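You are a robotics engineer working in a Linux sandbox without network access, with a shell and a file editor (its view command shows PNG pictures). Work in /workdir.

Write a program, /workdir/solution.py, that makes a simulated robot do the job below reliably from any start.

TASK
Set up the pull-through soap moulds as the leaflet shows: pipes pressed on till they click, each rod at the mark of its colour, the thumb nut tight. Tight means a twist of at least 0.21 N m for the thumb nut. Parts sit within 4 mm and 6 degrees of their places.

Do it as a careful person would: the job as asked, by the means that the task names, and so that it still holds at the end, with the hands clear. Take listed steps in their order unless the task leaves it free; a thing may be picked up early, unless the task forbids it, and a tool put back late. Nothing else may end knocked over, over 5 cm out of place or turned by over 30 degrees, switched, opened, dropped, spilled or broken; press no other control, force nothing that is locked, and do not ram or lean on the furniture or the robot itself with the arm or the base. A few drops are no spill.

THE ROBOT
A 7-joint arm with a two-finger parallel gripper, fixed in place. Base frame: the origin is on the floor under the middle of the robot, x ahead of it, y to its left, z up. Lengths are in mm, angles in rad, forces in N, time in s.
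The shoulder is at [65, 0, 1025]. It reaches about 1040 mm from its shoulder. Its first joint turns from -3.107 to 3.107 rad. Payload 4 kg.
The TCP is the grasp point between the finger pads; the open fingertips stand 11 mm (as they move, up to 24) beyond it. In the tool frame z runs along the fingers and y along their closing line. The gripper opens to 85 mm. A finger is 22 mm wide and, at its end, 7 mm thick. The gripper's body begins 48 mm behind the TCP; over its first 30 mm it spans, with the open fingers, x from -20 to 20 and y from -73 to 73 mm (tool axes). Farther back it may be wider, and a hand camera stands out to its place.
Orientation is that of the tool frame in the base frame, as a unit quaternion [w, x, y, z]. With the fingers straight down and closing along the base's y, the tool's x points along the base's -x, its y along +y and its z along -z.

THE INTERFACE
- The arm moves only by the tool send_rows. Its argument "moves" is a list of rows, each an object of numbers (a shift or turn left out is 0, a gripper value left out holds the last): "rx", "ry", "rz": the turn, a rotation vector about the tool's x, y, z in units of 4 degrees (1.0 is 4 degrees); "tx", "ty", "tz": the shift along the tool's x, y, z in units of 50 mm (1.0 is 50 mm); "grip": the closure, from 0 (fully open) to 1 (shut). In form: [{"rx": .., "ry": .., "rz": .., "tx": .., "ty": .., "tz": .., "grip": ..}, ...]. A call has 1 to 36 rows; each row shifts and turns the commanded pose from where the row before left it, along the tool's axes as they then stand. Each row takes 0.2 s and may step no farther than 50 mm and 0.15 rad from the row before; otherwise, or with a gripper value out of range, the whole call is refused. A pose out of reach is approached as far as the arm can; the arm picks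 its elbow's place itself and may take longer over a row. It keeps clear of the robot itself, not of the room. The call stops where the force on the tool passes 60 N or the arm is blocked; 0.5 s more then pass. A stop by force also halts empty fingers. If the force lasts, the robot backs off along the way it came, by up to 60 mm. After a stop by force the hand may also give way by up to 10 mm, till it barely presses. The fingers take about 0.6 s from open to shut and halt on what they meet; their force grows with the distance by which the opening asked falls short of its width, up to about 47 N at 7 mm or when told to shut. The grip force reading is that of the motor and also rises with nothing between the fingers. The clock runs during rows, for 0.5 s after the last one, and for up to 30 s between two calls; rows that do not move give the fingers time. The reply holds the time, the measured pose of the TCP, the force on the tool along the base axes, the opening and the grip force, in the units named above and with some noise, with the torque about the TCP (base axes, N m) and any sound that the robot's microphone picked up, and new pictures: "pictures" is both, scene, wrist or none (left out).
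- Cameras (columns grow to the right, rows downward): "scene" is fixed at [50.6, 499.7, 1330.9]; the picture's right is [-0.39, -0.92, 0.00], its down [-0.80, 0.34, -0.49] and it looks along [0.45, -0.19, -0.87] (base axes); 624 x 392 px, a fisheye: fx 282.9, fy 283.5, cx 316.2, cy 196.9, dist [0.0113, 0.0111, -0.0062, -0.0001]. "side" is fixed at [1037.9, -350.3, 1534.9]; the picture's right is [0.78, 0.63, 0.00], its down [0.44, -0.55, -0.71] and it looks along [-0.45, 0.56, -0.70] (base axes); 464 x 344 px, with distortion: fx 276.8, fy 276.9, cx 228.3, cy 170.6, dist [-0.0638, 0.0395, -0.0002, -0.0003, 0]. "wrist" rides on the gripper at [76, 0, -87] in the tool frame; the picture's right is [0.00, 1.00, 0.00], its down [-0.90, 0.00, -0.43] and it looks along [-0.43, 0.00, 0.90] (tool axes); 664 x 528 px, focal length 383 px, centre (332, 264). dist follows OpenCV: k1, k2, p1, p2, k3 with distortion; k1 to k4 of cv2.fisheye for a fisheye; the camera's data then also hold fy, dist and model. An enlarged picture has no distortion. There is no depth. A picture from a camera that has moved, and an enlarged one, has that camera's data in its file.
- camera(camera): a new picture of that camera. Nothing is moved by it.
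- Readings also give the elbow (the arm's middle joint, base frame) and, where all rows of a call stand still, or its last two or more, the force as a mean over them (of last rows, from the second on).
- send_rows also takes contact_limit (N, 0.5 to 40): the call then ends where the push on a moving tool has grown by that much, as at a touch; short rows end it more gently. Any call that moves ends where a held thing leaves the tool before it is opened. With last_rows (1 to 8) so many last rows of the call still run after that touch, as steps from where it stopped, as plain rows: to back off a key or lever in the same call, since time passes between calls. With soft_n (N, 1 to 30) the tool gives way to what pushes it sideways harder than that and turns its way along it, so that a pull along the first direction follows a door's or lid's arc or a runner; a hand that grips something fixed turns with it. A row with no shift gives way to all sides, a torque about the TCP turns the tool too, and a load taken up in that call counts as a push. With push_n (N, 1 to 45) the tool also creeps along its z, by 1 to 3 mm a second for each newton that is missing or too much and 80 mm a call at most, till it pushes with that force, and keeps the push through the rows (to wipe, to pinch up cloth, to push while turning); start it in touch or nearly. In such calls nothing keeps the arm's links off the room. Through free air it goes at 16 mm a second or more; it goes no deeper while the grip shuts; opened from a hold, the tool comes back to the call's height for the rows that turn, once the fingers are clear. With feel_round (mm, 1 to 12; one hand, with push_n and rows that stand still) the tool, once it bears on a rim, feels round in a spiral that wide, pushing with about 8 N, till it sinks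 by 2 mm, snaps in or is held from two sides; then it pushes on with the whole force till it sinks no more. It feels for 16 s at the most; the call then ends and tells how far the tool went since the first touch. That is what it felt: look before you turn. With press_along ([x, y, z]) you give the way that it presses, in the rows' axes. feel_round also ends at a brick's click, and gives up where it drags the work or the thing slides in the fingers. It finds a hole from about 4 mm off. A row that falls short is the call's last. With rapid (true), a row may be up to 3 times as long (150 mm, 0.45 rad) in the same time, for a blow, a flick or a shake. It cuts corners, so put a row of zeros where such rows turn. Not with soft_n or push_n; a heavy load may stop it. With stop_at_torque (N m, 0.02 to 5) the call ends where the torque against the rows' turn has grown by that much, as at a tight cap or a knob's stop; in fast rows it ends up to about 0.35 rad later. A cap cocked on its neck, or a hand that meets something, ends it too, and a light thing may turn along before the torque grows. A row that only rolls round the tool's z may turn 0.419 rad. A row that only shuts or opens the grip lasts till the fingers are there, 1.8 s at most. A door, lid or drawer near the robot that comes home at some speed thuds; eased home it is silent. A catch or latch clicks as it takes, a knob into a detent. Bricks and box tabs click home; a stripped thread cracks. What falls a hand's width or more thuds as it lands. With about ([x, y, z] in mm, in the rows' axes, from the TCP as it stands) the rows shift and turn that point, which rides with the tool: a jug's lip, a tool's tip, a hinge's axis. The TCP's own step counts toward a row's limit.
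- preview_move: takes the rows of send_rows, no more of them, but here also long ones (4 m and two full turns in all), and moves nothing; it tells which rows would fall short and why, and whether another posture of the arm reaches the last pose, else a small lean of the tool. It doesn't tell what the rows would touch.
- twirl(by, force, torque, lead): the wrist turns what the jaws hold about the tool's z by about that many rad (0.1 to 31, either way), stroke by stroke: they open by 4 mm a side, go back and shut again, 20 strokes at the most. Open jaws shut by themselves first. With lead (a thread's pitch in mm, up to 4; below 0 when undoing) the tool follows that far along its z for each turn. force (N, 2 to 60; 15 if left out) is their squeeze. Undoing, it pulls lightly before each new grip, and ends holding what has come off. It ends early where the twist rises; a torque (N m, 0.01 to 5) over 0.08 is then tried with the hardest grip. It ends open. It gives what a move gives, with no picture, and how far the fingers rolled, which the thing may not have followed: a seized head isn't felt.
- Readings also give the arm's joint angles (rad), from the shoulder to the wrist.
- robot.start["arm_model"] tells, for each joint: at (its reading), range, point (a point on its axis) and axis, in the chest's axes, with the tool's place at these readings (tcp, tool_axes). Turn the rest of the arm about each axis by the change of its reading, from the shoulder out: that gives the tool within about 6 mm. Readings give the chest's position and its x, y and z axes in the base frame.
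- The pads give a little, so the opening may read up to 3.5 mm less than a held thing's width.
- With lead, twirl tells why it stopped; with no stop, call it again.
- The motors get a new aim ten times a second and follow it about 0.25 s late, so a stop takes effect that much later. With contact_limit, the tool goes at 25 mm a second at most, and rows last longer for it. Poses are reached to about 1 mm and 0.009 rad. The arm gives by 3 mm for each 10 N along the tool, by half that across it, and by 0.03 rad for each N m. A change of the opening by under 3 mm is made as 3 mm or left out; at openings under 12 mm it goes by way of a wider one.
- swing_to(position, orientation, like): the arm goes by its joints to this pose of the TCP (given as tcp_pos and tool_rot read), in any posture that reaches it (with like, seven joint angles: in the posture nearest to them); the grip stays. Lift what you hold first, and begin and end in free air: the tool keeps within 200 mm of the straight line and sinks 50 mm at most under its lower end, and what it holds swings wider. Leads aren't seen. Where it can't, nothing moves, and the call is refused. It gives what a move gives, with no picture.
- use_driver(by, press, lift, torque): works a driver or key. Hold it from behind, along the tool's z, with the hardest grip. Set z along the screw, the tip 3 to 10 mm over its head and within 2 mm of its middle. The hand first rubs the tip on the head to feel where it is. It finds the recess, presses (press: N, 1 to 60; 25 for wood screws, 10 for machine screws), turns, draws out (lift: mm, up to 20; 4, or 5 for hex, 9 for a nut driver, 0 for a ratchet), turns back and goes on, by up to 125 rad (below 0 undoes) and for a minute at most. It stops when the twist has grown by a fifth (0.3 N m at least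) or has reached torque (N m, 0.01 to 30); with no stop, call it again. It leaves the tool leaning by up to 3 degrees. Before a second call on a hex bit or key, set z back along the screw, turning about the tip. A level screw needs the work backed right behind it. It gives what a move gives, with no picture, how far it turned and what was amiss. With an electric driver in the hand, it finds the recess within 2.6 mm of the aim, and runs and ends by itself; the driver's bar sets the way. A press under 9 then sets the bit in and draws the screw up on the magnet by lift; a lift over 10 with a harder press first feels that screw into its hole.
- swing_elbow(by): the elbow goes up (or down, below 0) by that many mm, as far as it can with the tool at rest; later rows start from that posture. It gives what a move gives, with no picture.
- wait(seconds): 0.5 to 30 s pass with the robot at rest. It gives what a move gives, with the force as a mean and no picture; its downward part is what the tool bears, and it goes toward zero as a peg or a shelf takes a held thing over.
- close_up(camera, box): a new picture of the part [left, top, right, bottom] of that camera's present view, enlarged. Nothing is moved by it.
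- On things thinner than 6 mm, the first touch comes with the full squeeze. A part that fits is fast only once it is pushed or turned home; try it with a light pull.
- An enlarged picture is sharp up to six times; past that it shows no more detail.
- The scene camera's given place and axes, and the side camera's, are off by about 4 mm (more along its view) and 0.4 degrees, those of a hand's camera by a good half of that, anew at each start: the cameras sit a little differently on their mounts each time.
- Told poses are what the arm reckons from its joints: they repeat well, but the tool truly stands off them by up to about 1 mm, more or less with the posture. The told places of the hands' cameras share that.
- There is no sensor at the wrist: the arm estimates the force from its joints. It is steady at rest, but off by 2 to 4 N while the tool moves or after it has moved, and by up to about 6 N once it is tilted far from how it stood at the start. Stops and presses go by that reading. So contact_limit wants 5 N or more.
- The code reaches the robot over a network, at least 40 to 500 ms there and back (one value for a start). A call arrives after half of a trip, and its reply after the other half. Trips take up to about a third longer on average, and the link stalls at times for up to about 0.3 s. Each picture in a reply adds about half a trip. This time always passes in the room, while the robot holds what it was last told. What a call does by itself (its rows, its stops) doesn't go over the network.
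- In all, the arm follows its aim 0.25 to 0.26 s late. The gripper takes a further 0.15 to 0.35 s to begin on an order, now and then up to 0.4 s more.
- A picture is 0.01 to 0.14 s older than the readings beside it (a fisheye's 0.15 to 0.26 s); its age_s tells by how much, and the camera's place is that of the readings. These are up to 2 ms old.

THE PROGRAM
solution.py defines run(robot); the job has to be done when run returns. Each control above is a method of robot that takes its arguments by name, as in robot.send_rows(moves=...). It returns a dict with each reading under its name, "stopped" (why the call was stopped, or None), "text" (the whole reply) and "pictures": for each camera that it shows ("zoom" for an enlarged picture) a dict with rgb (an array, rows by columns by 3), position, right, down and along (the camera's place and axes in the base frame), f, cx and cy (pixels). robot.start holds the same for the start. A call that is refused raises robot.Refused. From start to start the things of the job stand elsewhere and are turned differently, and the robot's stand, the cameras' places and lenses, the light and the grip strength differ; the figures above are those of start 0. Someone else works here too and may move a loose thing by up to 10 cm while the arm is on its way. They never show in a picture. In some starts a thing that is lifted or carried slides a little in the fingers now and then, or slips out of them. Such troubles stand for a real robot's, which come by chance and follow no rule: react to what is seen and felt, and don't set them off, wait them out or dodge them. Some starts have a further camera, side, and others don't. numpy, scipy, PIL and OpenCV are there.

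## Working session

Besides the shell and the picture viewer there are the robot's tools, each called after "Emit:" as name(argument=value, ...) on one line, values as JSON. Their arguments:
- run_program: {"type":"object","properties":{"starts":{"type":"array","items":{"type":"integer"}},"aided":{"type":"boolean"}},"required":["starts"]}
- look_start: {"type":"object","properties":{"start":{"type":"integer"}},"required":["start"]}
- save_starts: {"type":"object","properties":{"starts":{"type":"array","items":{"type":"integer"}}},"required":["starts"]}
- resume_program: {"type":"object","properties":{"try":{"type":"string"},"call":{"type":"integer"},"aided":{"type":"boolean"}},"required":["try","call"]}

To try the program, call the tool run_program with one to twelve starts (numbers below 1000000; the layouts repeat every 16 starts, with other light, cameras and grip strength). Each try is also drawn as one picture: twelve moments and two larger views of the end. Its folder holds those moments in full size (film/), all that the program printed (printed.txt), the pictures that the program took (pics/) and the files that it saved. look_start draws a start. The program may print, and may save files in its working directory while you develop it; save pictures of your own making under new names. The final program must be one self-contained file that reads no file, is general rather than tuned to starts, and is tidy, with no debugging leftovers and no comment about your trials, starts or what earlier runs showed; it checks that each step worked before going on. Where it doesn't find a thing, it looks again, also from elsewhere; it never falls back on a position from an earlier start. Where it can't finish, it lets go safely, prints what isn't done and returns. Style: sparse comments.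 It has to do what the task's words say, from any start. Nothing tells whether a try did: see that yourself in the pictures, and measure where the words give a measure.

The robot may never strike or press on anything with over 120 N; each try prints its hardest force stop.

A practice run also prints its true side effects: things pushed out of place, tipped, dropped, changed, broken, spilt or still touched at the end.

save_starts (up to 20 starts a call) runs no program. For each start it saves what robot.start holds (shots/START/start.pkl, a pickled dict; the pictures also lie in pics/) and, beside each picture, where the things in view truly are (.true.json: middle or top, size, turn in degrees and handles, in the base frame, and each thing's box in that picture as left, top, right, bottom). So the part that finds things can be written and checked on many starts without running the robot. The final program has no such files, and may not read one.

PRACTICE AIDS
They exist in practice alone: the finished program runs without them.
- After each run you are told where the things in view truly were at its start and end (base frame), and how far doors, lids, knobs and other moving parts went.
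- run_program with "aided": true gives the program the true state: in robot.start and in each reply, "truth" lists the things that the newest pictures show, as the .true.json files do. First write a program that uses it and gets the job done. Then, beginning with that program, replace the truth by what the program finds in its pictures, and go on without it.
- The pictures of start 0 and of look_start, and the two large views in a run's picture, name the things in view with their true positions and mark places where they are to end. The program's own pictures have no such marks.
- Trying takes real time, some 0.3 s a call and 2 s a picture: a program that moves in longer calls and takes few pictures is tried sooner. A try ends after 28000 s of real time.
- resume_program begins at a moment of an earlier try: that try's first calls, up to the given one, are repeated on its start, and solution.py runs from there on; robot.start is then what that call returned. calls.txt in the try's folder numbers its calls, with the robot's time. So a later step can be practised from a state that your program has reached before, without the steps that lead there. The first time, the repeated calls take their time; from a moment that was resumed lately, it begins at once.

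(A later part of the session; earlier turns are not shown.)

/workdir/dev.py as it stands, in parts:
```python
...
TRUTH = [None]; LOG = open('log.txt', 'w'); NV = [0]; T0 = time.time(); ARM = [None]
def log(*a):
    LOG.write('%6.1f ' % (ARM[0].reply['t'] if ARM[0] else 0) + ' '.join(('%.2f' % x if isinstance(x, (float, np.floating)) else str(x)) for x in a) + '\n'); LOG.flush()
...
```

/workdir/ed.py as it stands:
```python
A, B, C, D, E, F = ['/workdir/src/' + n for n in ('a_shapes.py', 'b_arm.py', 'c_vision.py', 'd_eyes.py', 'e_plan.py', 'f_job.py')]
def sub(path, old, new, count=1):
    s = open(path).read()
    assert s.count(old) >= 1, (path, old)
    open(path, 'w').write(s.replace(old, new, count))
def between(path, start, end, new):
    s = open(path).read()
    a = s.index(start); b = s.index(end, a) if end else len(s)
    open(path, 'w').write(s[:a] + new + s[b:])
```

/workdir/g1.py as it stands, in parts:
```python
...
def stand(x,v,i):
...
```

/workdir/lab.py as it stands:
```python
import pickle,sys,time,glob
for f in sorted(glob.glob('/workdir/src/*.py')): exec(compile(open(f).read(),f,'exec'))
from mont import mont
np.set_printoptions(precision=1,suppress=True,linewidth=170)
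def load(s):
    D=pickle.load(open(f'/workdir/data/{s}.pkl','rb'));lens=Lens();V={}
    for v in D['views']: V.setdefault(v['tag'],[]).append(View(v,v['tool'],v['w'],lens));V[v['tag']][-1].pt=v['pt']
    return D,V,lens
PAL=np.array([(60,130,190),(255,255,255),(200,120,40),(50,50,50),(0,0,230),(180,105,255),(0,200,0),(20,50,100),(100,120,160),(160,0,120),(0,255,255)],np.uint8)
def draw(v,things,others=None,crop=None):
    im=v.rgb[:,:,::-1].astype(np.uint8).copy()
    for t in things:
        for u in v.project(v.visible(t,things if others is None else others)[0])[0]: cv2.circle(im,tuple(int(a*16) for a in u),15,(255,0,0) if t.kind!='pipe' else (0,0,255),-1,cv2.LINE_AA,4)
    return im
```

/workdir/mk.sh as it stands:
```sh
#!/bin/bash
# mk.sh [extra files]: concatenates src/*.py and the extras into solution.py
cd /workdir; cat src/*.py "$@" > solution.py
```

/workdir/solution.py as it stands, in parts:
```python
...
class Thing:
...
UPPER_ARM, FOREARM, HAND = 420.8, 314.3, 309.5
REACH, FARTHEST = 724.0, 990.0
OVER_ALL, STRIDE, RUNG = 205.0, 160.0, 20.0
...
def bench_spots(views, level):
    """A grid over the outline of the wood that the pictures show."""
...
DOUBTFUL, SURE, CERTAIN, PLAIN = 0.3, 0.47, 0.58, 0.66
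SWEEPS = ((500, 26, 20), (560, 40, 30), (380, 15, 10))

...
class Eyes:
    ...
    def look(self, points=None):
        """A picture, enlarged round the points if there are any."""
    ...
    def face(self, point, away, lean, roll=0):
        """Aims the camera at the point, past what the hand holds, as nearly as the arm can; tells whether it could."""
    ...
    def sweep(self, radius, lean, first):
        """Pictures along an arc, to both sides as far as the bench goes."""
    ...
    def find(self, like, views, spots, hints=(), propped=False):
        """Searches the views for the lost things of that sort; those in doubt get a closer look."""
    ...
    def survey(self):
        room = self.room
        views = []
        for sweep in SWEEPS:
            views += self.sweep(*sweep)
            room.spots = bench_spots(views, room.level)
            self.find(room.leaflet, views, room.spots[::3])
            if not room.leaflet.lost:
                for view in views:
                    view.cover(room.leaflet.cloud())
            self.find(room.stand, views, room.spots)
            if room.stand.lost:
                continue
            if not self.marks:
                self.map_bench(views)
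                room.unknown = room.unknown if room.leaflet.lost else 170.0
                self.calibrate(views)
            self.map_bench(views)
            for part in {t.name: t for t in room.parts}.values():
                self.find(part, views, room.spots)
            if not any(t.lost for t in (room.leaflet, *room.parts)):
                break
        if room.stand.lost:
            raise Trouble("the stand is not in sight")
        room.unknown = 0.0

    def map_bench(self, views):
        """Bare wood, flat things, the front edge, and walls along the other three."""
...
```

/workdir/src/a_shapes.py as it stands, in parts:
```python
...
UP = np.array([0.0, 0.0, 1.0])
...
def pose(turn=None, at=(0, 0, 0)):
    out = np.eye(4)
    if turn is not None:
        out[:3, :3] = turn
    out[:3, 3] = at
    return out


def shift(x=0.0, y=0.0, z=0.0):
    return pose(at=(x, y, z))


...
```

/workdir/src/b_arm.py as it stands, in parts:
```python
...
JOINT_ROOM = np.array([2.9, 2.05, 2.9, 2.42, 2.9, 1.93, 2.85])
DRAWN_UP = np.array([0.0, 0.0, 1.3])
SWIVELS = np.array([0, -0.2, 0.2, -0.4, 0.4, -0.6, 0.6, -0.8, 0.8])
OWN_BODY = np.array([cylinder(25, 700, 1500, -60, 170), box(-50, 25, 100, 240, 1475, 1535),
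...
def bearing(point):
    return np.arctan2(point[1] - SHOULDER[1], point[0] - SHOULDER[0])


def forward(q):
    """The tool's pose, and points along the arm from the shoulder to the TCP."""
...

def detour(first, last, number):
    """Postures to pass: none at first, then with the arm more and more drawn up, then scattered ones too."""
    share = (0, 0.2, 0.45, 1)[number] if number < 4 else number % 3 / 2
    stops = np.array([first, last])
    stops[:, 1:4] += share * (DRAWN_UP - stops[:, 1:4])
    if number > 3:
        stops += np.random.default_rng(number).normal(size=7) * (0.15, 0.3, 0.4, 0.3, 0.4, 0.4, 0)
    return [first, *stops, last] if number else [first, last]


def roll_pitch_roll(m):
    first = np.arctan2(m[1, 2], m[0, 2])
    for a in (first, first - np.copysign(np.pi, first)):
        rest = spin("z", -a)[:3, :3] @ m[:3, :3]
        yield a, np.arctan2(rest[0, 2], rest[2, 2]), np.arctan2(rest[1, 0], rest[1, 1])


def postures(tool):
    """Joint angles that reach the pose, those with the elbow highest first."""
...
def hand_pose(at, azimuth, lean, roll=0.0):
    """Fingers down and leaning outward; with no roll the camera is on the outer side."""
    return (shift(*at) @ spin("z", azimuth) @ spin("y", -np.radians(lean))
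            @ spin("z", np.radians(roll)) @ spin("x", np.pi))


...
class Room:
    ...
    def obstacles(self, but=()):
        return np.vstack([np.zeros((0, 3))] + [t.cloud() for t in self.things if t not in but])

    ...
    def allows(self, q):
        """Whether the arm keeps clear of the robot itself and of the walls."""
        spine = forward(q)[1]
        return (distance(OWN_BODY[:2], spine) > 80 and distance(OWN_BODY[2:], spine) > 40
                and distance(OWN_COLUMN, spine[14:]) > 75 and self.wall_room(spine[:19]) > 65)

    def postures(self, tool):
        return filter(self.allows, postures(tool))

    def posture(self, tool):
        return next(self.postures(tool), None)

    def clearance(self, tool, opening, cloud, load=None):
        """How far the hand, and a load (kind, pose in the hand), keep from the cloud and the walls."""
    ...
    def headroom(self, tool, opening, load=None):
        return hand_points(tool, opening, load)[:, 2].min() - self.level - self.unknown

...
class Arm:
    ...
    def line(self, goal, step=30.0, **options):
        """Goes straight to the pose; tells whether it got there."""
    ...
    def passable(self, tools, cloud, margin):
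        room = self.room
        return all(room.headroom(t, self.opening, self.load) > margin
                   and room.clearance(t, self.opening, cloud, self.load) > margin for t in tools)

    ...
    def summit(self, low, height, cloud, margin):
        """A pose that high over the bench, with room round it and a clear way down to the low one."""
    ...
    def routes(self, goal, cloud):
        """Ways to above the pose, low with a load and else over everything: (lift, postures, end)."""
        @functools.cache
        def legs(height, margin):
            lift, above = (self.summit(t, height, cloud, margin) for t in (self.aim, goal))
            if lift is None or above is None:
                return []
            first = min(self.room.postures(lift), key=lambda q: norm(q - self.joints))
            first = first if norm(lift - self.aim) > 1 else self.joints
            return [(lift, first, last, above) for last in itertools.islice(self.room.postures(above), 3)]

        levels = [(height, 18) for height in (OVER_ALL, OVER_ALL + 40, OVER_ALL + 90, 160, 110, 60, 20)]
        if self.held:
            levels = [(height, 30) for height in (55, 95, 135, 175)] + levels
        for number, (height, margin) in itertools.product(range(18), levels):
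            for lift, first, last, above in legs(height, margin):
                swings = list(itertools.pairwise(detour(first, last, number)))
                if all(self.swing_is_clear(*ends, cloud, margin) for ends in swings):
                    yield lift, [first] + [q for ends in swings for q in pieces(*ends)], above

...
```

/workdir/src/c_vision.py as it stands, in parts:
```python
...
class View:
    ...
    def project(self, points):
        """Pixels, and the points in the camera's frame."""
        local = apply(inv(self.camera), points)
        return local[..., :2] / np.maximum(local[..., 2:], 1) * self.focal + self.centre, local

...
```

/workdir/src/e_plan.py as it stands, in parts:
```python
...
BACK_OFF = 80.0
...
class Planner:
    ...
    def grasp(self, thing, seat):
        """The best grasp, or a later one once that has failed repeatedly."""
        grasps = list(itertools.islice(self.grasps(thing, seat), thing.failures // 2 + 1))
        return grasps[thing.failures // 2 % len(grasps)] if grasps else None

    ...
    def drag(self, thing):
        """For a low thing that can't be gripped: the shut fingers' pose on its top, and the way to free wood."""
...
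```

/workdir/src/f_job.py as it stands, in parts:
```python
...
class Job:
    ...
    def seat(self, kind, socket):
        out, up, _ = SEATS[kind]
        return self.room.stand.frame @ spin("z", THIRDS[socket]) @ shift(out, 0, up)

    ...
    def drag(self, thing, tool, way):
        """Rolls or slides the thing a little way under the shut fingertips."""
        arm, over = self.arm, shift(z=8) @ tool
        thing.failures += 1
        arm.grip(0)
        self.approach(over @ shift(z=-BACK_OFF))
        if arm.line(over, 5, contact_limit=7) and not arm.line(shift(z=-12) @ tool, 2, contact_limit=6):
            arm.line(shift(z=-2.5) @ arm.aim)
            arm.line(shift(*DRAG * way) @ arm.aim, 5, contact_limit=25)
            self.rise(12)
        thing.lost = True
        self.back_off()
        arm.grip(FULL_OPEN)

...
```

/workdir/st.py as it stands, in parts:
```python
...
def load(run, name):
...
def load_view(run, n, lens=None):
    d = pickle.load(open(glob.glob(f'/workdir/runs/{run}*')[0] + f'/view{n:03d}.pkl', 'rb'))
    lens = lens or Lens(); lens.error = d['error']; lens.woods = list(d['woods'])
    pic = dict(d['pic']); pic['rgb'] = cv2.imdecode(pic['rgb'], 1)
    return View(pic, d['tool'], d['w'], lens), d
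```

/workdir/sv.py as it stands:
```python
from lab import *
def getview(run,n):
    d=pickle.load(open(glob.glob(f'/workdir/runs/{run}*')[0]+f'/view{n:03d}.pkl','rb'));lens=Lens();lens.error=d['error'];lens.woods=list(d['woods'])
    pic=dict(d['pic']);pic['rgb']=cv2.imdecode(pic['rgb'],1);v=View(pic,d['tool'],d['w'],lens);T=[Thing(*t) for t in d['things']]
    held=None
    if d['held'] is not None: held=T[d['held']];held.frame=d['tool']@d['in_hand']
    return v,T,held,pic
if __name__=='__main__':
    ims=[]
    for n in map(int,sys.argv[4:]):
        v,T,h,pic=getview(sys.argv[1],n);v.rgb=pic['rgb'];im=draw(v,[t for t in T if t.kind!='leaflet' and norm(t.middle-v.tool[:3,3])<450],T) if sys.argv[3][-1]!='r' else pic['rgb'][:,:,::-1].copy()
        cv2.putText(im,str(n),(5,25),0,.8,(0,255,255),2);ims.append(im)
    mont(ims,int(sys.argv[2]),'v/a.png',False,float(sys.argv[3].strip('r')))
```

```bash
cd /workdir; cat > w4.py <<'E'
from st import *
def why(a, goal, cloud):
    r = a.room
    for h in (205, 295):
        lift, above = (a.summit(t, h, cloud, 18) for t in (a.aim, goal))
        if lift is None or above is None: print(h, 'no summit', lift is None, above is None); continue
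        first = min(r.postures(lift), key=lambda q: norm(q - a.joints)) if norm(lift - a.aim) > 1 else a.joints
        last = r.posture(above); print(h, first, last, above[:3, 3])
        for n in (0, 3):
          for s, e in itertools.pairwise(detour(first, last, n)):
            print('  detour', n, [(int(r.allows(q)), int(r.headroom(forward(q)[0], a.opening)), int(min(r.clearance(forward(q)[0], a.opening, cloud), 999))) for q in np.linspace(s, e, 9)])
j = load('030_start125', 289); r, a = j.room, j.arm
t = next(t for t in r.parts if t.kind == 'pipe' and not t.fitted); a.opening = 85
tool, h = j.planner.grasp(t, j.seat('pipe', 2)); why(a, tool @ shift(z=-BACK_OFF), r.obstacles())
j = load('030_start125', 28); r, a = j.room, j.arm
t = next(t for t in r.parts if t.kind == 'nut'); tool, way = j.planner.drag(t); a.opening = 0
a.joints = np.array([-0.396, -0.405, 0.019, 2.281, -0.501, 1.019, -0.201]); a.aim = pose(Rotation.from_quat([0.884, -0.389, 0.143, -0.214]).as_matrix(), [312.8, 28.5, 1049.0])
why(a, shift(z=8) @ tool @ shift(z=-BACK_OFF), r.obstacles())
print(next(a.routes(shift(z=8) @ tool @ shift(z=-BACK_OFF), r.obstacles()), None))
E
python3 w4.py
```

```text
205 [ 2.16 -0.44  1.77  2.    0.48  1.09 -0.55] [ 1.22  0.9  -0.    1.01  0.38  1.91  0.52] [309.27 374.6  961.98]
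  detour 0 [(1, 201, 46), (1, 277, 457), (1, 336, 467), (1, 370, 417), (0, 375, 330), (0, 350, 238), (1, 306, 161), (1, 254, 103), (1, 205, 64)]
  detour 3 [(1, 201, 46), (1, 260, 452), (1, 324, 432), (1, 388, 352), (1, 445, 281), (1, 491, 219), (0, 527, 178), (0, 554, 163), (0, 573, 170)]
  detour 3 [(0, 573, 170), (0, 547, 176), (0, 524, 176), (0, 505, 185), (0, 490, 204), (0, 480, 231), (0, 474, 264), (0, 471, 299), (0, 472, 335)]
  detour 3 [(0, 472, 335), (0, 450, 300), (0, 424, 262), (1, 395, 219), (1, 362, 179), (1, 326, 143), (1, 288, 112), (1, 247, 85), (1, 205, 64)]
295 [ 2.09 -0.42  1.56  1.76  0.42  1.4  -0.56] [1.42 0.64 0.31 1.24 0.26 1.92 0.64] [ 264.95  308.   1051.98]
  detour 0 [(1, 294, 462), (1, 340, 475), (1, 372, 490), (1, 389, 429), (0, 390, 370), (0, 377, 299), (0, 354, 232), (1, 325, 176), (1, 295, 131)]
  detour 3 [(1, 294, 462), (1, 341, 468), (1, 386, 438), (1, 425, 375), (1, 458, 320), (0, 482, 266), (0, 499, 228), (0, 508, 207), (0, 513, 205)]
  detour 3 [(0, 513, 205), (0, 499, 207), (0, 487, 213), (0, 478, 221), (0, 472, 233), (0, 468, 248), (0, 466, 267), (0, 466, 286), (0, 468, 306)]
  detour 3 [(0, 468, 306), (0, 449, 284), (0, 428, 266), (0, 407, 243), (0, 385, 214), (1, 363, 189), (1, 340, 166), (1, 317, 147), (1, 295, 131)]
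205 [-0.4  -0.41  0.02  2.28 -0.5   1.02 -0.2 ] [-0.94  0.5   0.    1.45  0.    1.2  -0.  ] [ 350.13 -398.01  970.39]
  detour 0 [(1, 281, 547), (0, 285, 511), (0, 285, 470), (1, 281, 425), (1, 273, 376), (1, 262, 324), (1, 246, 268), (1, 227, 213), (1, 205, 157)]
  detour 3 [(1, 281, 547), (0, 317, 533), (0, 354, 520), (0, 392, 501), (0, 430, 467), (1, 468, 433), (1, 507, 400), (1, 546, 370), (1, 584, 342)]
  detour 3 [(1, 584, 342), (1, 571, 358), (1, 560, 378), (1, 549, 361), (1, 540, 327), (1, 532, 294), (1, 525, 265), (1, 519, 237), (1, 515, 213)]
  detour 3 [(1, 515, 213), (1, 475, 196), (1, 435, 182), (1, 395, 171), (1, 355, 162), (1, 316, 157), (1, 278, 154), (1, 240, 154), (1, 205, 157)]
295 [-0.42 -0.42 -0.    2.24 -0.49  1.06 -0.22] [-0.94  0.44 -0.    1.24  0.    1.46 -0.  ] [ 350.13 -398.01 1060.39]
  detour 0 [(1, 294, 549), (0, 307, 513), (0, 315, 472), (1, 320, 427), (1, 322, 378), (1, 320, 325), (1, 315, 270), (1, 306, 214), (1, 295, 157)]
  detour 3 [(1, 294, 549), (0, 329, 535), (0, 364, 521), (0, 399, 505), (0, 434, 475), (1, 469, 441), (1, 504, 410), (1, 539, 380), (1, 574, 352)]
  detour 3 [(1, 574, 352), (1, 556, 373), (1, 539, 399), (1, 524, 369), (1, 511, 339), (1, 499, 311), (1, 489, 286), (1, 481, 264), (1, 475, 246)]
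  detour 3 [(1, 475, 246), (1, 454, 231), (1, 433, 217), (1, 411, 205), (1, 389, 193), (1, 366, 182), (1, 343, 173), (1, 319, 165), (1, 295, 157)]
None
```

```bash
cd /workdir; python3 - <<'E'
from ed import *
between(B, 'def detour(', 'def roll_pitch_roll', '''def detour(first, last, number):
    """Postures to pass: none at first, then with the arm more and more drawn up, then scattered ones too."""
    share = (0, 0.2, 0.45, 1, 1)[number] if number < 5 else number % 3 / 2
    stops = np.array([first, last])
    for q in stops:
        drawn_up = bearing(forward(q)[1][14]), 0.35 * (number > 2 and number % 2), 0, 1.3
        q[:4] += share * (drawn_up - q[:4])
    if number > 4:
        stops += np.random.default_rng(number).normal(size=7) * (0.15, 0.3, 0.4, 0.3, 0.4, 0.4, 0)
    return [first, *stops, last] if number else [first, last]


''')
sub(B, 'DRAWN_UP = np.array([0.0, 0.0, 1.3])\n', '')
sub(F, '''        if arm.line(over, 5, contact_limit=7) and not arm.line(shift(z=-12) @ tool, 2, contact_limit=6):
            arm.line(shift(z=-2.5) @ arm.aim)
''', '''        if arm.line(over, 5, contact_limit=7):
            if not arm.line(shift(z=-12) @ tool, 2, contact_limit=6):
                arm.line(shift(z=-3) @ arm.aim)
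''')
E
cat >> w4.py <<'E'
j = load('030_start125', 289); r, a = j.room, j.arm
t = next(t for t in r.parts if t.kind == 'pipe' and not t.fitted); a.opening = 85
tool, h = j.planner.grasp(t, j.seat('pipe', 2)); print(next(a.routes(tool @ shift(z=-BACK_OFF), r.obstacles()), [0,None])[1])
E
python3 w4.py | grep -v detour | cut -c1-400; grep -B1 -A9 "^t: 1[12][0-9]" runs/031_start125/replies.txt | grep -E "^(t:|tcp_pos|wrist_force)" | paste - - -
```

```text
205 [ 2.16 -0.44  1.77  2.    0.48  1.09 -0.55] [ 1.22  0.9  -0.    1.01  0.38  1.91  0.52] [309.27 374.6  961.98]
295 [ 2.09 -0.42  1.56  1.76  0.42  1.4  -0.56] [1.42 0.64 0.31 1.24 0.26 1.92 0.64] [ 264.95  308.   1051.98]
205 [-0.4  -0.41  0.02  2.28 -0.5   1.02 -0.2 ] [-0.94  0.5   0.    1.45  0.    1.2  -0.  ] [ 350.13 -398.01  970.39]
295 [-0.42 -0.42 -0.    2.24 -0.49  1.06 -0.22] [-0.94  0.44 -0.    1.24  0.    1.46 -0.  ] [ 350.13 -398.01 1060.39]
None
[array([ 2.16, -0.44,  1.77,  2.  ,  0.48,  1.09, -0.55]), array([ 0.03,  0.35,  0.  ,  1.3 ,  0.48,  1.09, -0.55]), array([1.22, 0.35, 0.  , 1.3 , 0.38, 1.91, 0.52]), array([ 1.22,  0.9 , -0.  ,  1.01,  0.38,  1.91,  0.52])]
t: 112.2	tcp_pos: [657.6, 344.0, 832.7]	wrist_force: [0.4, 0.0, 0.5]
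t: 115.3	tcp_pos: [657.9, 344.1, 818.6]	wrist_force: [0.2, 0.5, 1.0]
t: 116.1	tcp_pos: [658.1, 344.8, 818.5]	wrist_force: [0.5, 0.5, 4.0]
t: 119.8	tcp_pos: [606.9, 388.9, 818.4]	wrist_force: [1.5, -2.3, 4.0]
t: 120.6	tcp_pos: [604.9, 389.3, 827.1]	wrist_force: [-0.3, -0.4, -0.9]
t: 122.6	tcp_pos: [605.2, 389.4, 907.6]	wrist_force: [-0.1, -0.2, -0.1]
t: 124.3	tcp_pos: [605.4, 389.5, 907.3]	wrist_force: [-0.1, -0.5, 0.4]
t: 125.3	tcp_pos: [605.1, 390.2, 956.7]	wrist_force: [-0.3, 0.1, -0.7]
t: 126.7	tcp_pos: [672.4, 366.8, 1032.9]	wrist_force: [-0.2, -0.3, 0.1]
t: 127.6	tcp_pos: [674.0, 368.2, 1032.9]	wrist_force: [-0.4, -0.4, 1.3]
t: 128.8	tcp_pos: [673.0, 367.4, 1033.4]	wrist_force: [-0.2, 0.0, 1.2]
```

```bash
cd /workdir; python3 - <<'E'
from ed import *
between(B, 'def detour(', 'def roll_pitch_roll', '''def detour(first, last, number):
    """Postures to pass: none at first, then with the arm more and more drawn up, then scattered ones too."""
    share = (0, 0.2, 0.45, 1)[number] if number < 4 else number % 3 / 2
    stops = np.array([first, last])
    for q in stops:
        q[:4] += share * ((bearing(forward(q)[1][14]), 0, 0, 1.3) - q[:4])
    if number > 3 and number % 2 == 0:
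        stops = np.array([(*AHEAD, (first[6] + last[6]) / 2)])
    if number > 4:
        stops += np.random.default_rng(number).normal(size=7) * (0.25, 0.25, 0.4, 0.3, 0.4, 0.4, 0)
    return [first, *stops, last] if number else [first, last]


''')
sub(B, 'SWIVELS = ', 'AHEAD = (0.4, 0.35, 0.0, 1.3, 0.0, 1.4)\nSWIVELS = ')
sub(B, 'itertools.product(range(18), levels)', 'itertools.product(range(22), levels)')
E
python3 w4.py | grep -v detour | cut -c1-300 | tail -9
cat > w5.py <<'E'
"""From all the postures the arm really had at the decisions of a run, is there a way to a few goals?"""
from st import *
import time
for run in sys.argv[1:]:
    d = glob.glob(f'runs/{run}*')[0]; names = sorted(int(f.split('_')[-1][:-4]) for f in glob.glob(d + '/state_*.pkl')); bad = []; n = 0
    for name in names[::2]:
        j = load(run, name); r, a = j.room, j.arm
        if a.held: continue
        cloud = r.obstacles()
        for p in r.bare[np.random.default_rng(name).integers(len(r.bare), size=12)]:
            goal = hand_pose(p + UP * 230, bearing(p), 10, np.random.default_rng(int(abs(p[0]))).uniform(-150, 150))
            if r.posture(goal) is None or not a.passable([goal], cloud, 25): continue
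            n += 1
            if next(a.routes(goal, cloud), None) is None: bad.append((name, p[:2].round().tolist(), a.joints.round(1).tolist()))
    print(run, n, bad, flush=True)
E
(timeout 500 python3 w5.py 030_start125 030_start122 030_start126 > o1.txt & timeout 500 python3 w5.py 030_start124 030_start113 030_start123 > o2.txt; wait); cat o1.txt o2.txt | cut -c1-700
```

```text
295 [-0.42 -0.42 -0.    2.24 -0.49  1.06 -0.22] [-0.94  0.44 -0.    1.24  0.    1.46 -0.  ] [ 350.13 -398.01 1060.39]
(array([[   0.66,   -0.63,    0.42,  312.8 ],
       [  -0.75,   -0.61,    0.27,   28.5 ],
       [   0.09,   -0.49,   -0.87, 1049.  ],
       [   0.  ,    0.  ,    0.  ,    1.  ]]), [array([-0.4 , -0.41,  0.02,  2.28, -0.5 ,  1.02, -0.2 ]), array([ 0.4 ,  0.35,  0.  ,  1.3 ,  0.  ,  1.4 , -0.1 ]), array([-0.94,  0.5 ,  0.  ,  1.45,  0.  ,  1.2 , -0.  ])], array([[   0.59,   -0.81,   -0.  ,  350.13],
       [  -0.81,   -0.59,   -0.  , -398.01],
       [   0.  ,    0.  ,   -1.  ,  970.39],
       [   0.  ,    0.  ,    0.  ,    1.  ]]))
[array([ 2.16, -0.44,  1.77,  2.  ,  0.48,  1.09, -0.55]), array([ 0.4 ,  0.35,  0.  ,  1.3 ,  0.  ,  1.4 , -0.01]), array([ 1.22,  0.9 , -0.  ,  1.01,  0.38,  1.91,  0.52])]
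030_start125 128 []
030_start122 67 []
030_start126 83 []
030_start124 61 []
030_start113 116 []
030_start123 111 []
```

```bash
cd /workdir; echo "030_start127 494" > resume.txt; sh mk.sh dev.py; python3 -c "import ast;ast.parse(open('solution.py').read())"
```

```text
(no output)
```

Emit:
resume_program(try="030_start127", call=494, aided=true)

```text
start 127: the program ran to its end; ended at 1740 s after 251 calls; force stops 0; side effects: none; picture: runs/032_start127/film.png
truly, at the start (base frame, mm): column stand middle [523.0, -93.0, 832.0], turned -114.0 degrees; pipe bung middle [301.0, -86.0, 755.0], turned -111.0 degrees; pipe bung middle [515.0, 104.0, 760.0], turned -45.0 degrees; pipe bung middle [330.0, 147.0, 761.0], turned -18.0 degrees; pink pull rod middle [642.0, -381.0, 814.0], turned 6.0 degrees; green pull rod middle [540.0, -297.0, 822.0], turned -145.0 degrees; brown pull rod middle [560.0, -472.0, 822.0], turned 137.0 degrees; three-armed yoke middle [406.0, -362.0, 764.0], turned -92.0 degrees; clear pipe middle [364.0, 263.0, 776.0], turned 3.0 degrees; clear pipe middle [447.0, 287.0, 808.0], turned -102.0 degrees; clear pipe middle [551.0, 275.0, 776.0], turned -33.0 degrees; thumb nut middle [360.0, -518.0, 750.0], turned 88.0 degrees; pipe board middle [437.0, 238.0, 744.0], turned -102.0 degrees
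truly, at the end (base frame, mm): column stand middle [523.0, -93.0, 832.0], turned -114.0 degrees; pipe bung middle [576.0, -117.0, 773.0], turned -158.0 degrees; pipe bung middle [517.0, -35.0, 773.0], turned 13.0 degrees; pipe bung middle [477.0, -127.0, 773.0], turned -117.0 degrees; pink pull rod middle [575.0, -117.0, 862.0], turned 21.0 degrees; green pull rod middle [518.0, -36.0, 862.0], turned -121.0 degrees; brown pull rod middle [476.0, -126.0, 862.0], turned 155.0 degrees; three-armed yoke middle [541.0, -101.0, 902.0], turned -114.0 degrees; clear pipe middle [477.0, -127.0, 836.0], turned 22.0 degrees; clear pipe middle [517.0, -35.0, 836.0], turned 176.0 degrees; clear pipe middle [576.0, -117.0, 836.0], turned 24.0 degrees; thumb nut middle [523.0, -93.0, 918.0], turned 128.0 degrees; pull-through mould leaflet middle [817.0, -120.0, 873.0], turned -80.0 degrees
Done: pipes clicked on, rods at their marks, yoke on, thumb nut tight.
```

```bash
cd /workdir; head -40 runs/032_start127/log.txt | cut -c1-190; grep -E "PRINT|drag" runs/032_start127/log.txt | cut -c1-160
```

```text
1048.0    reply  {'taken': ''} tcp [ 467.   376.2 1050.4] F [ 0.3 -1.  -1.2] w 84.80 
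1048.0 == ('pipe', 2) call 1 real 1287 cpu 1
1066.5 search pipe  [v0 v1 v2] [<pipe [458.6 563.4 767.4] t90.2 s0.61 err[-0.4  0.4 -0.6] T90>]
1066.5 place [<pipe [458.6 563.4 767.4] t90.2 s0.81 err[-0.4  0.4 -0.6] T90>] -> None v2
1066.5 seek [<pipe [458.6 563.4 767.4] t90.2 s0.81 err[-0.4  0.4 -0.6] T90>] -> None v2
1066.5 == ('pipe', 2) call 7 real 1309 cpu 5
1094.0    reply stopped in row 9: touch {} tcp [459.1 565.2 820.9] F [ 1.3 -0.7  0.5] w 0.00 
1103.9 drag [<pipe LOST [458.6 563.4 767.4] t90.2 s0.81> [458.9 565.2 821.6] [-0.1 -1.   0. ]] -> None v3
1103.9 == ('pipe', 2) call 18 real 1359 cpu 13
1126.0 search pipe  [v4 v5 v6] [<pipe [456.5 542.6 767.7] t90.3 s0.72 err[-0.5 -0.4 -0.3] T90>]
1126.0 place [<pipe [456.5 542.6 767.7] t90.3 s0.81 err[-0.5 -0.4 -0.3] T90>] -> None v6
1126.0 seek [<pipe [456.5 542.6 767.7] t90.3 s0.81 err[-0.5 -0.4 -0.3] T90>] -> None v6
1126.0 == ('pipe', 2) call 25 real 1384 cpu 17
1126.0 PICK <pipe [456.5 542.6 767.7] t90.3 s0.81 err[-0.5 -0.4 -0.3] T90> pitch 90.00 w 56.00 lean 30.00 ytilt 0.50
1146.4 recognise [] -> <pipe [455.7 541.5 767.8] t90.3 s0.72 err[-1.3 -1.5 -0.2] T90> v8
1146.4 place [<pipe [455.7 541.5 767.8] t90.3 s0.81 err[-1.3 -1.5 -0.2] T90>] -> None v8
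1157.3 in_fingers v9 <pipe [456.1 539.8 800. ] t89.4 s0.82 err[-0.9 -2.2  2. ] T90> d [-0.2 -0.1 -2.5] rot [-0.  -1.1  0. ] w 56.00
1157.3 == ('pipe', 2) call 36 real 1419 cpu 20
1177.5 in_fingers v11 <pipe [367.4 471.  800.1] t90.1 s0.78 err[-0.6 -1.   3.1] T89> d [-0.4  0.4 -0.4] rot [-0.   0.   0.1] w 56.00
1180.5 in_fingers v12 <pipe [367.7 471.8 783.9] t90.2 s0.80 err[-0.3 -0.2  2.9] T89> d [0.1 0.2 0. ] rot [-0.   0.1 -0. ] w 56.00
1185.4    reply stopped in row 8: touch {} tcp [340.3 466.7 781.7] F [-0.3  0.8  1. ] w 56.00 
1185.4 lower [[426.7 484.3 769.6] -4 1.00] -> 2.58 v12
1189.1 recognise [] -> <pipe [367.2 475.4 769.6] t90.0 s0.77 err[ 0.2 -0.6  1.6] T90> v13
1189.1 place [<pipe [367.2 475.4 769.6] t90.0 s0.80 err[ 0.2 -0.6  1.6] T90>] -> None v13
1189.1 set_down [] -> None v13
1189.1 == ('pipe', 2) call 50 real 1473 cpu 23
1189.1 PICK <pipe [367.2 475.4 769.6] t90.0 s0.80 err[ 0.2 -0.6  1.6] T90> pitch 45.00 w 56.00 lean 45.00 ytilt -0.00
1202.6 recognise [] -> <pipe [363.6 474.5 769.6] t90.0 s0.72 err[-3.4 -1.5  1.6] T90> v15
1202.6 place [<pipe [363.6 474.5 769.6] t90.0 s0.80 err[-3.4 -1.5  1.6] T90>] -> None v15
1213.5 in_fingers v16 <pipe [364.7 474.6 798.4] t89.8 s0.79 err[-2.3 -0.4  0.4] T90> d [0.1 0.1 2. ] rot [-0.2 -0.  -0.2] w 55.50
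1213.5 == ('pipe', 2) call 62 real 1500 cpu 24
1216.7 REFUSED swing_to it found no way there; nothing moved
1221.3 REFUSED swing_to it found no way there; nothing moved
1228.8 in_fingers v18 <pipe [383.6 446.5 831.2] t0.2 s0.86 err[-0.4 -1.5  2.2] T180> d [-0.7  0.2 -0.5] rot [-0.   0.1 -0. ] w 55.50
1231.6 in_fingers v19 <pipe [384.6 448.3 816.3] t0.2 s0.87 err[-0.4 -1.7  2.3] T180> d [ 0.1 -0.1  0.6] rot [ 0.1 -0.   0.1] w 55.50
1236.8    reply stopped in row 10: touch {} tcp [380.4 442.4 843.6] F [ 0.2 -0.5 -1.5] w 55.50 
1236.8 lower [[384.  448.  741.6] -4 1.00] -> 0.41 v19
1240.5 recognise [] -> <pipe [384.4 447.2 801.6] t0.0 s0.74 err[-0.6 -1.8  1.6] T180> v20
1240.5 place [<pipe [384.4 447.2 801.6] t0.0 s0.87 err[-0.6 -1.8  1.6] T180>] -> None v20
1240.5 set_down [] -> None v20
1103.9 drag [<pipe LOST [458.6 563.4 767.4] t90.2 s0.81> [458.9 565.2 821.6] [-0.1 -1.   0. ]] -> None v3
1735.4 PRINT Done: pipes clicked on, rods at their marks, yoke on, thumb nut tight.
```

```bash
cd /workdir; grep -m1 "==" runs/030_start116/log.txt; cat > dev4.py <<'E'

_load = load_state
def load_state(job, d):
    _load(job, d); a, r = job.arm, job.room; a.aim = a.tool.copy()
    T = a.robot.start['truth']; job.eyes.face(r.stand.middle, 450, 0); job.eyes.look(); T = TRUTH[0]; T = T['things'] if isinstance(T, dict) else T
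    for kind, name in (('bung', 'pipe bung'), ('pipe', 'clear pipe')):
        parts = [t for t in r.parts if t.kind == kind]
        for s in range(3):
            seat = job.seat(kind, s)
            if any(x['name'] == name and norm(np.array(x['centre']) - Thing(kind, seat).middle) < 8 for x in T):
                t = parts.pop(); t.frame, t.fitted, t.clicked = seat, (kind, s), True; log('fitted', t.fitted)
        for t in parts: t.lost = True; t.frame = shift(600, 250, 900)
    next(t for t in r.parts if t.name == 'green rod').lost = True
E
echo "030_start116 $(grep -m1 '==' runs/030_start116/log.txt | sed 's/.*call \([0-9]*\).*/\1/')" > resume.txt; cat resume.txt; sed -i "s/T = a.robot.start\['truth'\]; //" dev4.py; sh mk.sh dev.py dev4.py; python3 -c "import ast;ast.parse(open('solution.py').read())"
```

```text
  73.4 == ('bung', 0) call 28 real 323 cpu 76
030_start116 28
```

Emit:
resume_program(try="026_start116", call=300, aided=true)

```text
start 116: the program ran to its end; ended at 915 s after 74 calls; force stops 0; side effects: none; picture: runs/033_start116/film.png
truly, at the start (base frame, mm): column stand middle [496.0, -33.0, 832.0], turned -86.0 degrees; pipe bung middle [277.0, -27.0, 755.0], turned 24.0 degrees; pipe bung middle [350.0, 159.0, 755.0], turned -123.0 degrees; pipe bung middle [504.0, 138.0, 755.0], turned 66.0 degrees; pink pull rod middle [496.0, -354.0, 822.0], turned -85.0 degrees; green pull rod middle [485.0, -128.0, 769.0], turned 5.0 degrees; brown pull rod middle [515.0, -441.0, 822.0], turned -123.0 degrees; three-armed yoke middle [355.0, -351.0, 764.0], turned -85.0 degrees; clear pipe middle [282.0, 345.0, 776.0], turned 88.0 degrees; clear pipe middle [410.0, 338.0, 808.0], turned -97.0 degrees; clear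 pipe middle [511.0, 312.0, 776.0], turned 103.0 degrees; thumb nut middle [421.0, -508.0, 750.0], turned 116.0 degrees; pull rod board middle [397.0, -363.0, 749.0], turned -85.0 degrees; pull-through mould leaflet middle [754.0, -57.0, 873.0], turned -94.0 degrees; face cloth middle [690.0, -539.0, 747.0], its own corners [[679.0, -590.0, 748.0], [846.0, -677.0, 764.0], [604.0, -515.0, 748.0], [567.0, -380.0, 743.0]], 61% lying open
truly, at the end (base frame, mm): column stand middle [496.0, -33.0, 832.0], turned -86.0 degrees; pipe bung middle [472.0, -84.0, 774.0], turned -45.0 degrees; pipe bung middle [463.0, 16.0, 773.0], turned -67.0 degrees; pipe bung middle [554.0, -28.0, 773.0], turned 95.0 degrees; pink pull rod middle [496.0, -354.0, 822.0], turned -85.0 degrees; green pull rod middle [326.0, -144.0, 755.0], turned -33.0 degrees; brown pull rod middle [515.0, -441.0, 822.0], turned -123.0 degrees; three-armed yoke middle [355.0, -351.0, 764.0], turned -85.0 degrees; clear pipe middle [463.0, 16.0, 836.0], turned -105.0 degrees; clear pipe middle [554.0, -28.0, 836.0], turned -150.0 degrees; clear pipe middle [972.0, 373.0, 768.0], turned -180.0 degrees; thumb nut middle [421.0, -508.0, 750.0], turned 116.0 degrees
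Stopped: pipe is nowhere in sight. Not done: pipe, rod, rod, rod, yoke, nut
```

```bash
cd /workdir; cut -c1-190 runs/033_start116/log.txt | head -50
```

```text
 657.0    reply  {'taken': ''} tcp [ 472.   149.6 1050. ] F [-1.8  0.5  1.8] w 69.20 
 661.8 fitted ('bung', 0)
 661.8 fitted ('bung', 1)
 661.8 fitted ('bung', 2)
 661.8 fitted ('pipe', 0)
 661.8 fitted ('pipe', 1)
 661.8 == ('pipe', 2) call 3 real 625 cpu 1
 676.8 search rod green [v1 v2 v3] [<green rod [ 324.7 -144.8  753.8] t97.0 s0.67 err[-1.3 -0.8 -1.2] T97>]
 676.8 place [<green rod [ 324.7 -144.8  753.8] t97.0 s0.00 err[-1.3 -0.8 -1.2] T97>] -> None v3
 676.8 seek [<green rod [ 324.7 -144.8  753.8] t97.0 s0.00 err[-1.3 -0.8 -1.2] T97>] -> None v3
 676.8 == ('pipe', 2) call 9 real 641 cpu 5
 697.9 search pipe  [v4 v5 v6] [<pipe [504.  314.6 772.8] t92.0 s0.21 err[ 41.  298.6 -63.2] T0>]
 725.0 search pipe  v4-13 [<pipe [297.8 342.6 768. ] t93.6 s0.34 err[-165.2  326.6  -68. ] T0>]
 764.9 search pipe  v4-16 []
 764.9 search pipe  v4-16 []
 822.0 search pipe  v4-24 []
 822.0 search pipe  v4-24 []
 880.8 search pipe  v4-32 []
 880.8 search pipe  v4-32 []
 880.8 seek [<pipe LOST [600. 250. 960.] t0.0 s0.00>] -> None v32
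 880.8 PRINT Stopped: the pipe is nowhere in sight. Not done: pipe, rod, rod, rod, yoke, nut
```

```bash
cd /workdir; cat > w6.py <<'E'
from st import *
for n in range(4, 33):
    v, d = load_view('033_start116', n); px, loc = v.project(np.array([972., 373, 768]))
    if (px > 0).all() and (px < v.size).all(): print(n, px.round(), loc[2].round())
j = load('033_start116', 9); r = j.room; print(r.walls, r.spots[abs(r.spots[:, 1] - 372) < 3][:, 0].max(), r.leaflet.frame[:3, 3])
E
python3 w6.py; python3 sv.py 033_start116 3 0.8r 4 8 9 17 18 19
```

```text
5 [542. 205.] 616.0
6 [117. 149.] 577.0
15 [559. 437.] 746.0
18 [651.  49.] 547.0
20 [190.   1.] 570.0
[[   0.    1. -696.]
 [  -1.    0. -960.]
 [   0.   -1. -632.]] 916.0 [653.15 -48.2  742.55]
```

View /workdir/v/a.png

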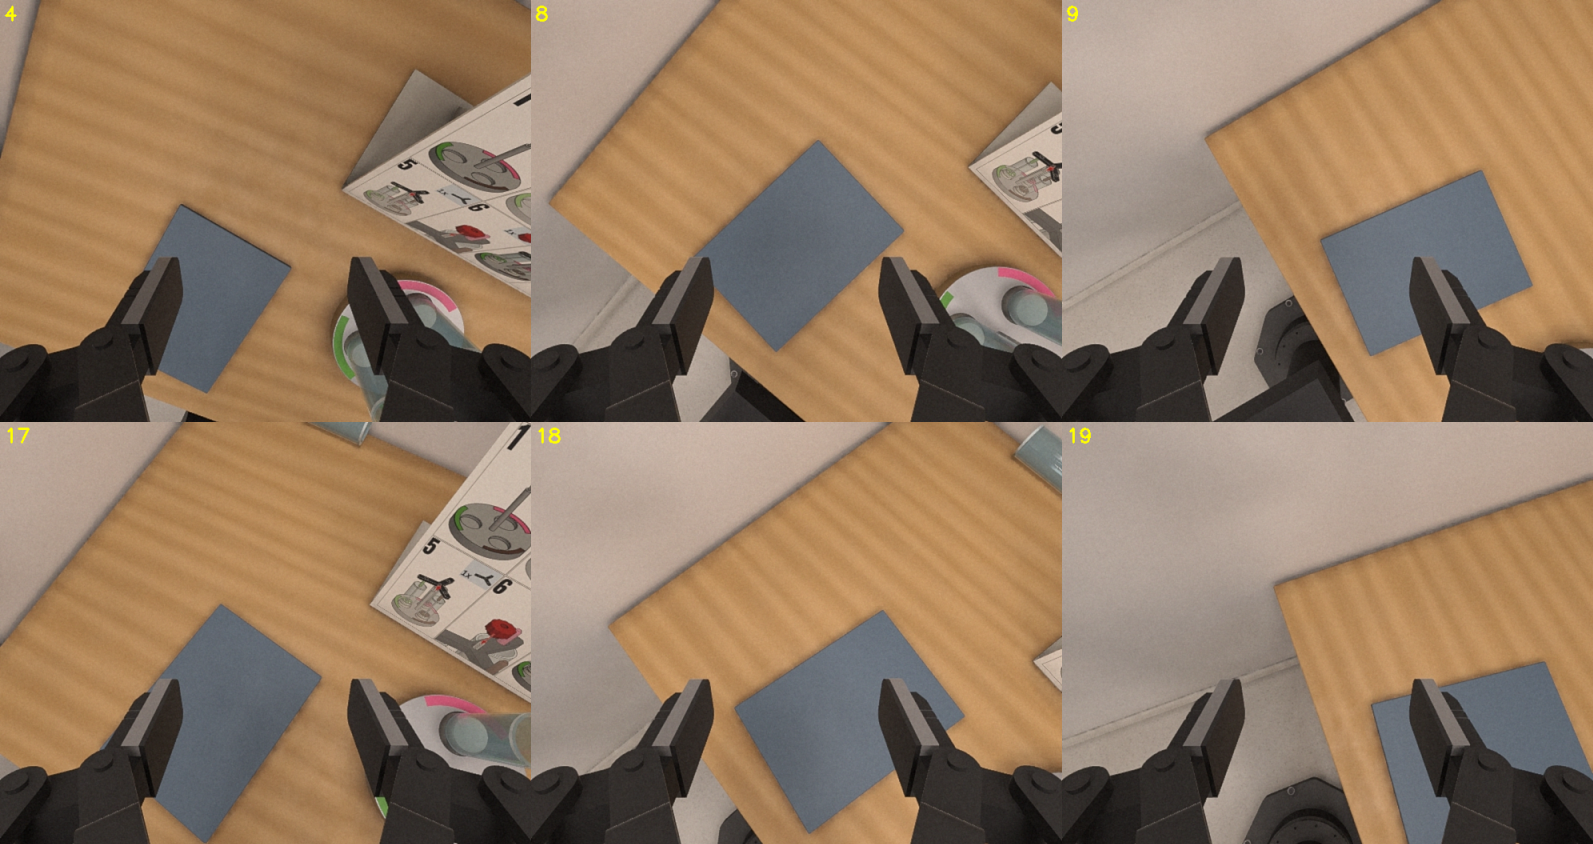

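```bash
cd /workdir; python3 - <<'E'
from ed import *
sub(D, 'SWEEPS = ((500, 26, 20), (560, 40, 30), (380, 15, 10))', 'SWEEPS = ((500, 26, 20), (560, 40, 30), (380, 15, 10), (850, 45, 20))')
sub(B, 'REACH, FARTHEST = 724.0, 990.0', 'REACH, FARTHEST = 724.0, 1020.0')
sub(D, '''                    views += self.sweep(*sweep)
                    self.find(thing, views, room.spots)
''', '''                    views += self.sweep(*sweep)
                    if sweep is SWEEPS[-1]:
                        room.spots = bench_spots(views, room.level)
                        self.map_bench(views)
                    self.find(thing, views, room.spots)
''')
E
sh mk.sh dev.py dev4.py; python3 -c "import ast;ast.parse(open('solution.py').read())"
```

```text
(no output)
```

Emit:
resume_program(try="026_start116", call=300, aided=true)

```text
start 116: the program ran to its end; ended at 1822 s after 384 calls; force stops 0; side effects: none; picture: runs/034_start116/film.png
truly, at the start (base frame, mm): column stand middle [496.0, -33.0, 832.0], turned -86.0 degrees; pipe bung middle [277.0, -27.0, 755.0], turned 24.0 degrees; pipe bung middle [350.0, 159.0, 755.0], turned -123.0 degrees; pipe bung middle [504.0, 138.0, 755.0], turned 66.0 degrees; pink pull rod middle [496.0, -354.0, 822.0], turned -85.0 degrees; green pull rod middle [485.0, -128.0, 769.0], turned 5.0 degrees; brown pull rod middle [515.0, -441.0, 822.0], turned -123.0 degrees; three-armed yoke middle [355.0, -351.0, 764.0], turned -85.0 degrees; clear pipe middle [282.0, 345.0, 776.0], turned 88.0 degrees; clear pipe middle [410.0, 338.0, 808.0], turned -97.0 degrees; clear pipe middle [511.0, 312.0, 776.0], turned 103.0 degrees; thumb nut middle [421.0, -508.0, 750.0], turned 116.0 degrees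; pull rod board middle [397.0, -363.0, 749.0], turned -85.0 degrees; pull-through mould leaflet middle [754.0, -57.0, 873.0], turned -94.0 degrees; face cloth middle [690.0, -539.0, 747.0], its own corners [[679.0, -590.0, 748.0], [846.0, -677.0, 764.0], [604.0, -515.0, 748.0], [567.0, -380.0, 743.0]], 61% lying open
truly, at the end (base frame, mm): column stand middle [496.0, -33.0, 832.0], turned -86.0 degrees; pipe bung middle [472.0, -85.0, 773.0], turned -45.0 degrees; pipe bung middle [463.0, 16.0, 773.0], turned -68.0 degrees; pipe bung middle [554.0, -28.0, 773.0], turned 95.0 degrees; pink pull rod middle [553.0, -28.0, 862.0], turned -42.0 degrees; green pull rod middle [464.0, 14.0, 862.0], turned -25.0 degrees; brown pull rod middle [471.0, -85.0, 862.0], turned -88.0 degrees; three-armed yoke middle [515.0, -31.0, 902.0], turned -86.0 degrees; clear pipe middle [463.0, 16.0, 836.0], turned -105.0 degrees; clear pipe middle [554.0, -28.0, 836.0], turned -150.0 degrees; clear pipe middle [472.0, -85.0, 836.0], turned -98.0 degrees; thumb nut middle [496.0, -33.0, 918.0], turned 156.0 degrees; pull-through mould leaflet middle [754.0, -57.0, 873.0], turned -94.0 degrees
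Done: pipes clicked on, rods at their marks, yoke on, thumb nut tight.
```

```bash
cd /workdir; awk '$1>870 && $1<1330' runs/034_start116/log.txt | grep -v -E "recognise|in_fingers|lower|place \[" | cut -c1-170 | head -50
```

```text
 884.4 search pipe  v4-32 []
 884.4 search pipe  v4-32 []
 930.6 search pipe  v4-36 [<pipe [971.9 371.4 769.2] t89.6 s0.76 err[-0.1 -1.6  1.2] T90>]
 930.6 seek [<pipe [971.9 371.4 769.2] t89.6 s0.00 err[-0.1 -1.6  1.2] T90>] -> None v36
 930.6 == ('pipe', 2) call 77 real 618 cpu 444
 980.6    reply stopped in row 10: touch {} tcp [968.1 363.5 815.1] F [0.2 1.8 1.9] w 0.00 
 991.2 drag [<pipe LOST [971.9 371.4 769.2] t89.6 s0.00> [966.4 363.5 814.7] [-1.  0.  0.]] -> None v37
 991.2 == ('pipe', 2) call 88 real 669 cpu 445
1015.6 search pipe  [v38 v39] [<pipe [942.5 372.3 767.1] t90.3 s0.77 err[ 0.5 -0.7  0.1] T90>]
1015.6 seek [<pipe [942.5 372.3 767.1] t90.3 s0.00 err[ 0.5 -0.7  0.1] T90>] -> None v39
1015.6 == ('pipe', 2) call 93 real 688 cpu 448
1041.7    reply stopped in row 9: touch {} tcp [939.  365.  815.6] F [0.  0.7 0.5] w 0.00 
1052.3 drag [<pipe LOST [942.5 372.3 767.1] t90.3 s0.00> [937.2 364.2 812.6] [-1. -0.  0.]] -> None v40
1052.3 == ('pipe', 2) call 104 real 721 cpu 449
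1074.0 search pipe  [v41 v42] [<pipe [908.3 372.4 768.6] t90.6 s0.78 err[ 0.3 -0.6  0.6] T90>]
1074.0 seek [<pipe [908.3 372.4 768.6] t90.6 s0.00 err[ 0.3 -0.6  0.6] T90>] -> None v42
1074.0 == ('pipe', 2) call 109 real 736 cpu 452
1096.0    reply stopped in row 10: touch {} tcp [907.8 366.4 819.5] F [-0.1 -0.4 -0.4] w 0.00 
1107.8 drag [<pipe LOST [908.3 372.4 768.6] t90.6 s0.00> [906.6 365.6 819.3] [-1. -0.  0.]] -> None v43
1107.8 == ('pipe', 2) call 120 real 761 cpu 453
1123.7 search pipe  [v44 v45] [<pipe [888.1 371.9 767.4] t90.2 s0.73 err[ 0.1 -1.1  0.4] T90>]
1123.7 seek [<pipe [888.1 371.9 767.4] t90.2 s0.00 err[ 0.1 -1.1  0.4] T90>] -> None v45
1123.7 == ('pipe', 2) call 125 real 774 cpu 456
1123.7 PICK <pipe [888.1 371.9 767.4] t90.2 s0.00 err[ 0.1 -1.1  0.4] T90> pitch 75.00 w 56.00 lean 33.33 ytilt -0.50
1145.8 == ('pipe', 2) call 136 real 791 cpu 458
1163.5    reply stopped in row 10: touch {} tcp [635.4 267.1 785.3] F [0.8 0.3 0.7] w 56.00 
1167.2 set_down [] -> None v52
1167.2 == ('pipe', 2) call 149 real 818 cpu 459
1167.2 PICK <pipe [663.7 283.3 769.6] t90.0 s0.81 err[-1.3 -1.7  1.6] T90> pitch 45.00 w 56.00 lean 45.00 ytilt 0.00
1197.9 == ('pipe', 2) call 161 real 840 cpu 460
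1225.2 check_seat [<bung [470.8 -85.7 774.6] t0.0 s0.00 err[-1.2 -1.7  0.6] T0> [bung 2]] -> None v59
1225.2 == ('pipe', 2) call 175 real 878 cpu 462
1246.9    reply stopped in row 10: touch {} tcp [ 392.6 -188.8  841.7] F [ 0.4 -0.8  0.7] w 55.30 
1250.6 set_down [] -> None v63
1250.6 == ('pipe', 2) call 187 real 912 cpu 464
1250.6 PICK <pipe [ 392.6 -185.1  801.6] t0.0 s0.73 err[ 0.6 -3.1  1.6] T180> pitch 0.00 w 56.00 lean 0.00 ytilt -0.00
1271.6 == ('pipe', 2) call 199 real 929 cpu 466
1290.8    reply stopped in row 2: touch {} tcp [471.4 -84.8 891.8] F [1.7 1.3 0.9] w 56.00 
1293.9 push [20] -> tcp [472.7 -84.5 891.5] F [ 0.3  1.5 19. ] v70
1298.1    reply  {'heard': 'snap'} tcp [472.  -84.7 890.3] F [ 1.2  1.2 26.8] w 56.00 
1298.1 push [28] -> tcp [472.  -84.7 890.3] F [ 1.2  1.2 26.8] v70
1303.5 check_seat [<pipe [470.9 -84.6 837.6] t0.0 s0.79 err[-1.1  0.4  1.6] T180> [pipe 2]] -> None v71
1303.5 == ('rod', 0) call 217 real 971 cpu 468
1303.5 PICK <pink rod [ 496.1 -354.7  824.6] t0.2 s0.00 err[ 0.1 -0.7  2.6] T0> pitch 0.00 w 12.00 lean 0.16 ytilt 0.00
1320.8 == ('rod', 0) call 227 real 986 cpu 469
```

```bash
cd /workdir; cp -r src src_old7; sh mk.sh; awk 'length>120' solution.py; python3 -m pyflakes solution.py 2>&1 | head; sh mk.sh dev.py
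```

```text
python3.13: No module named pyflakes
```

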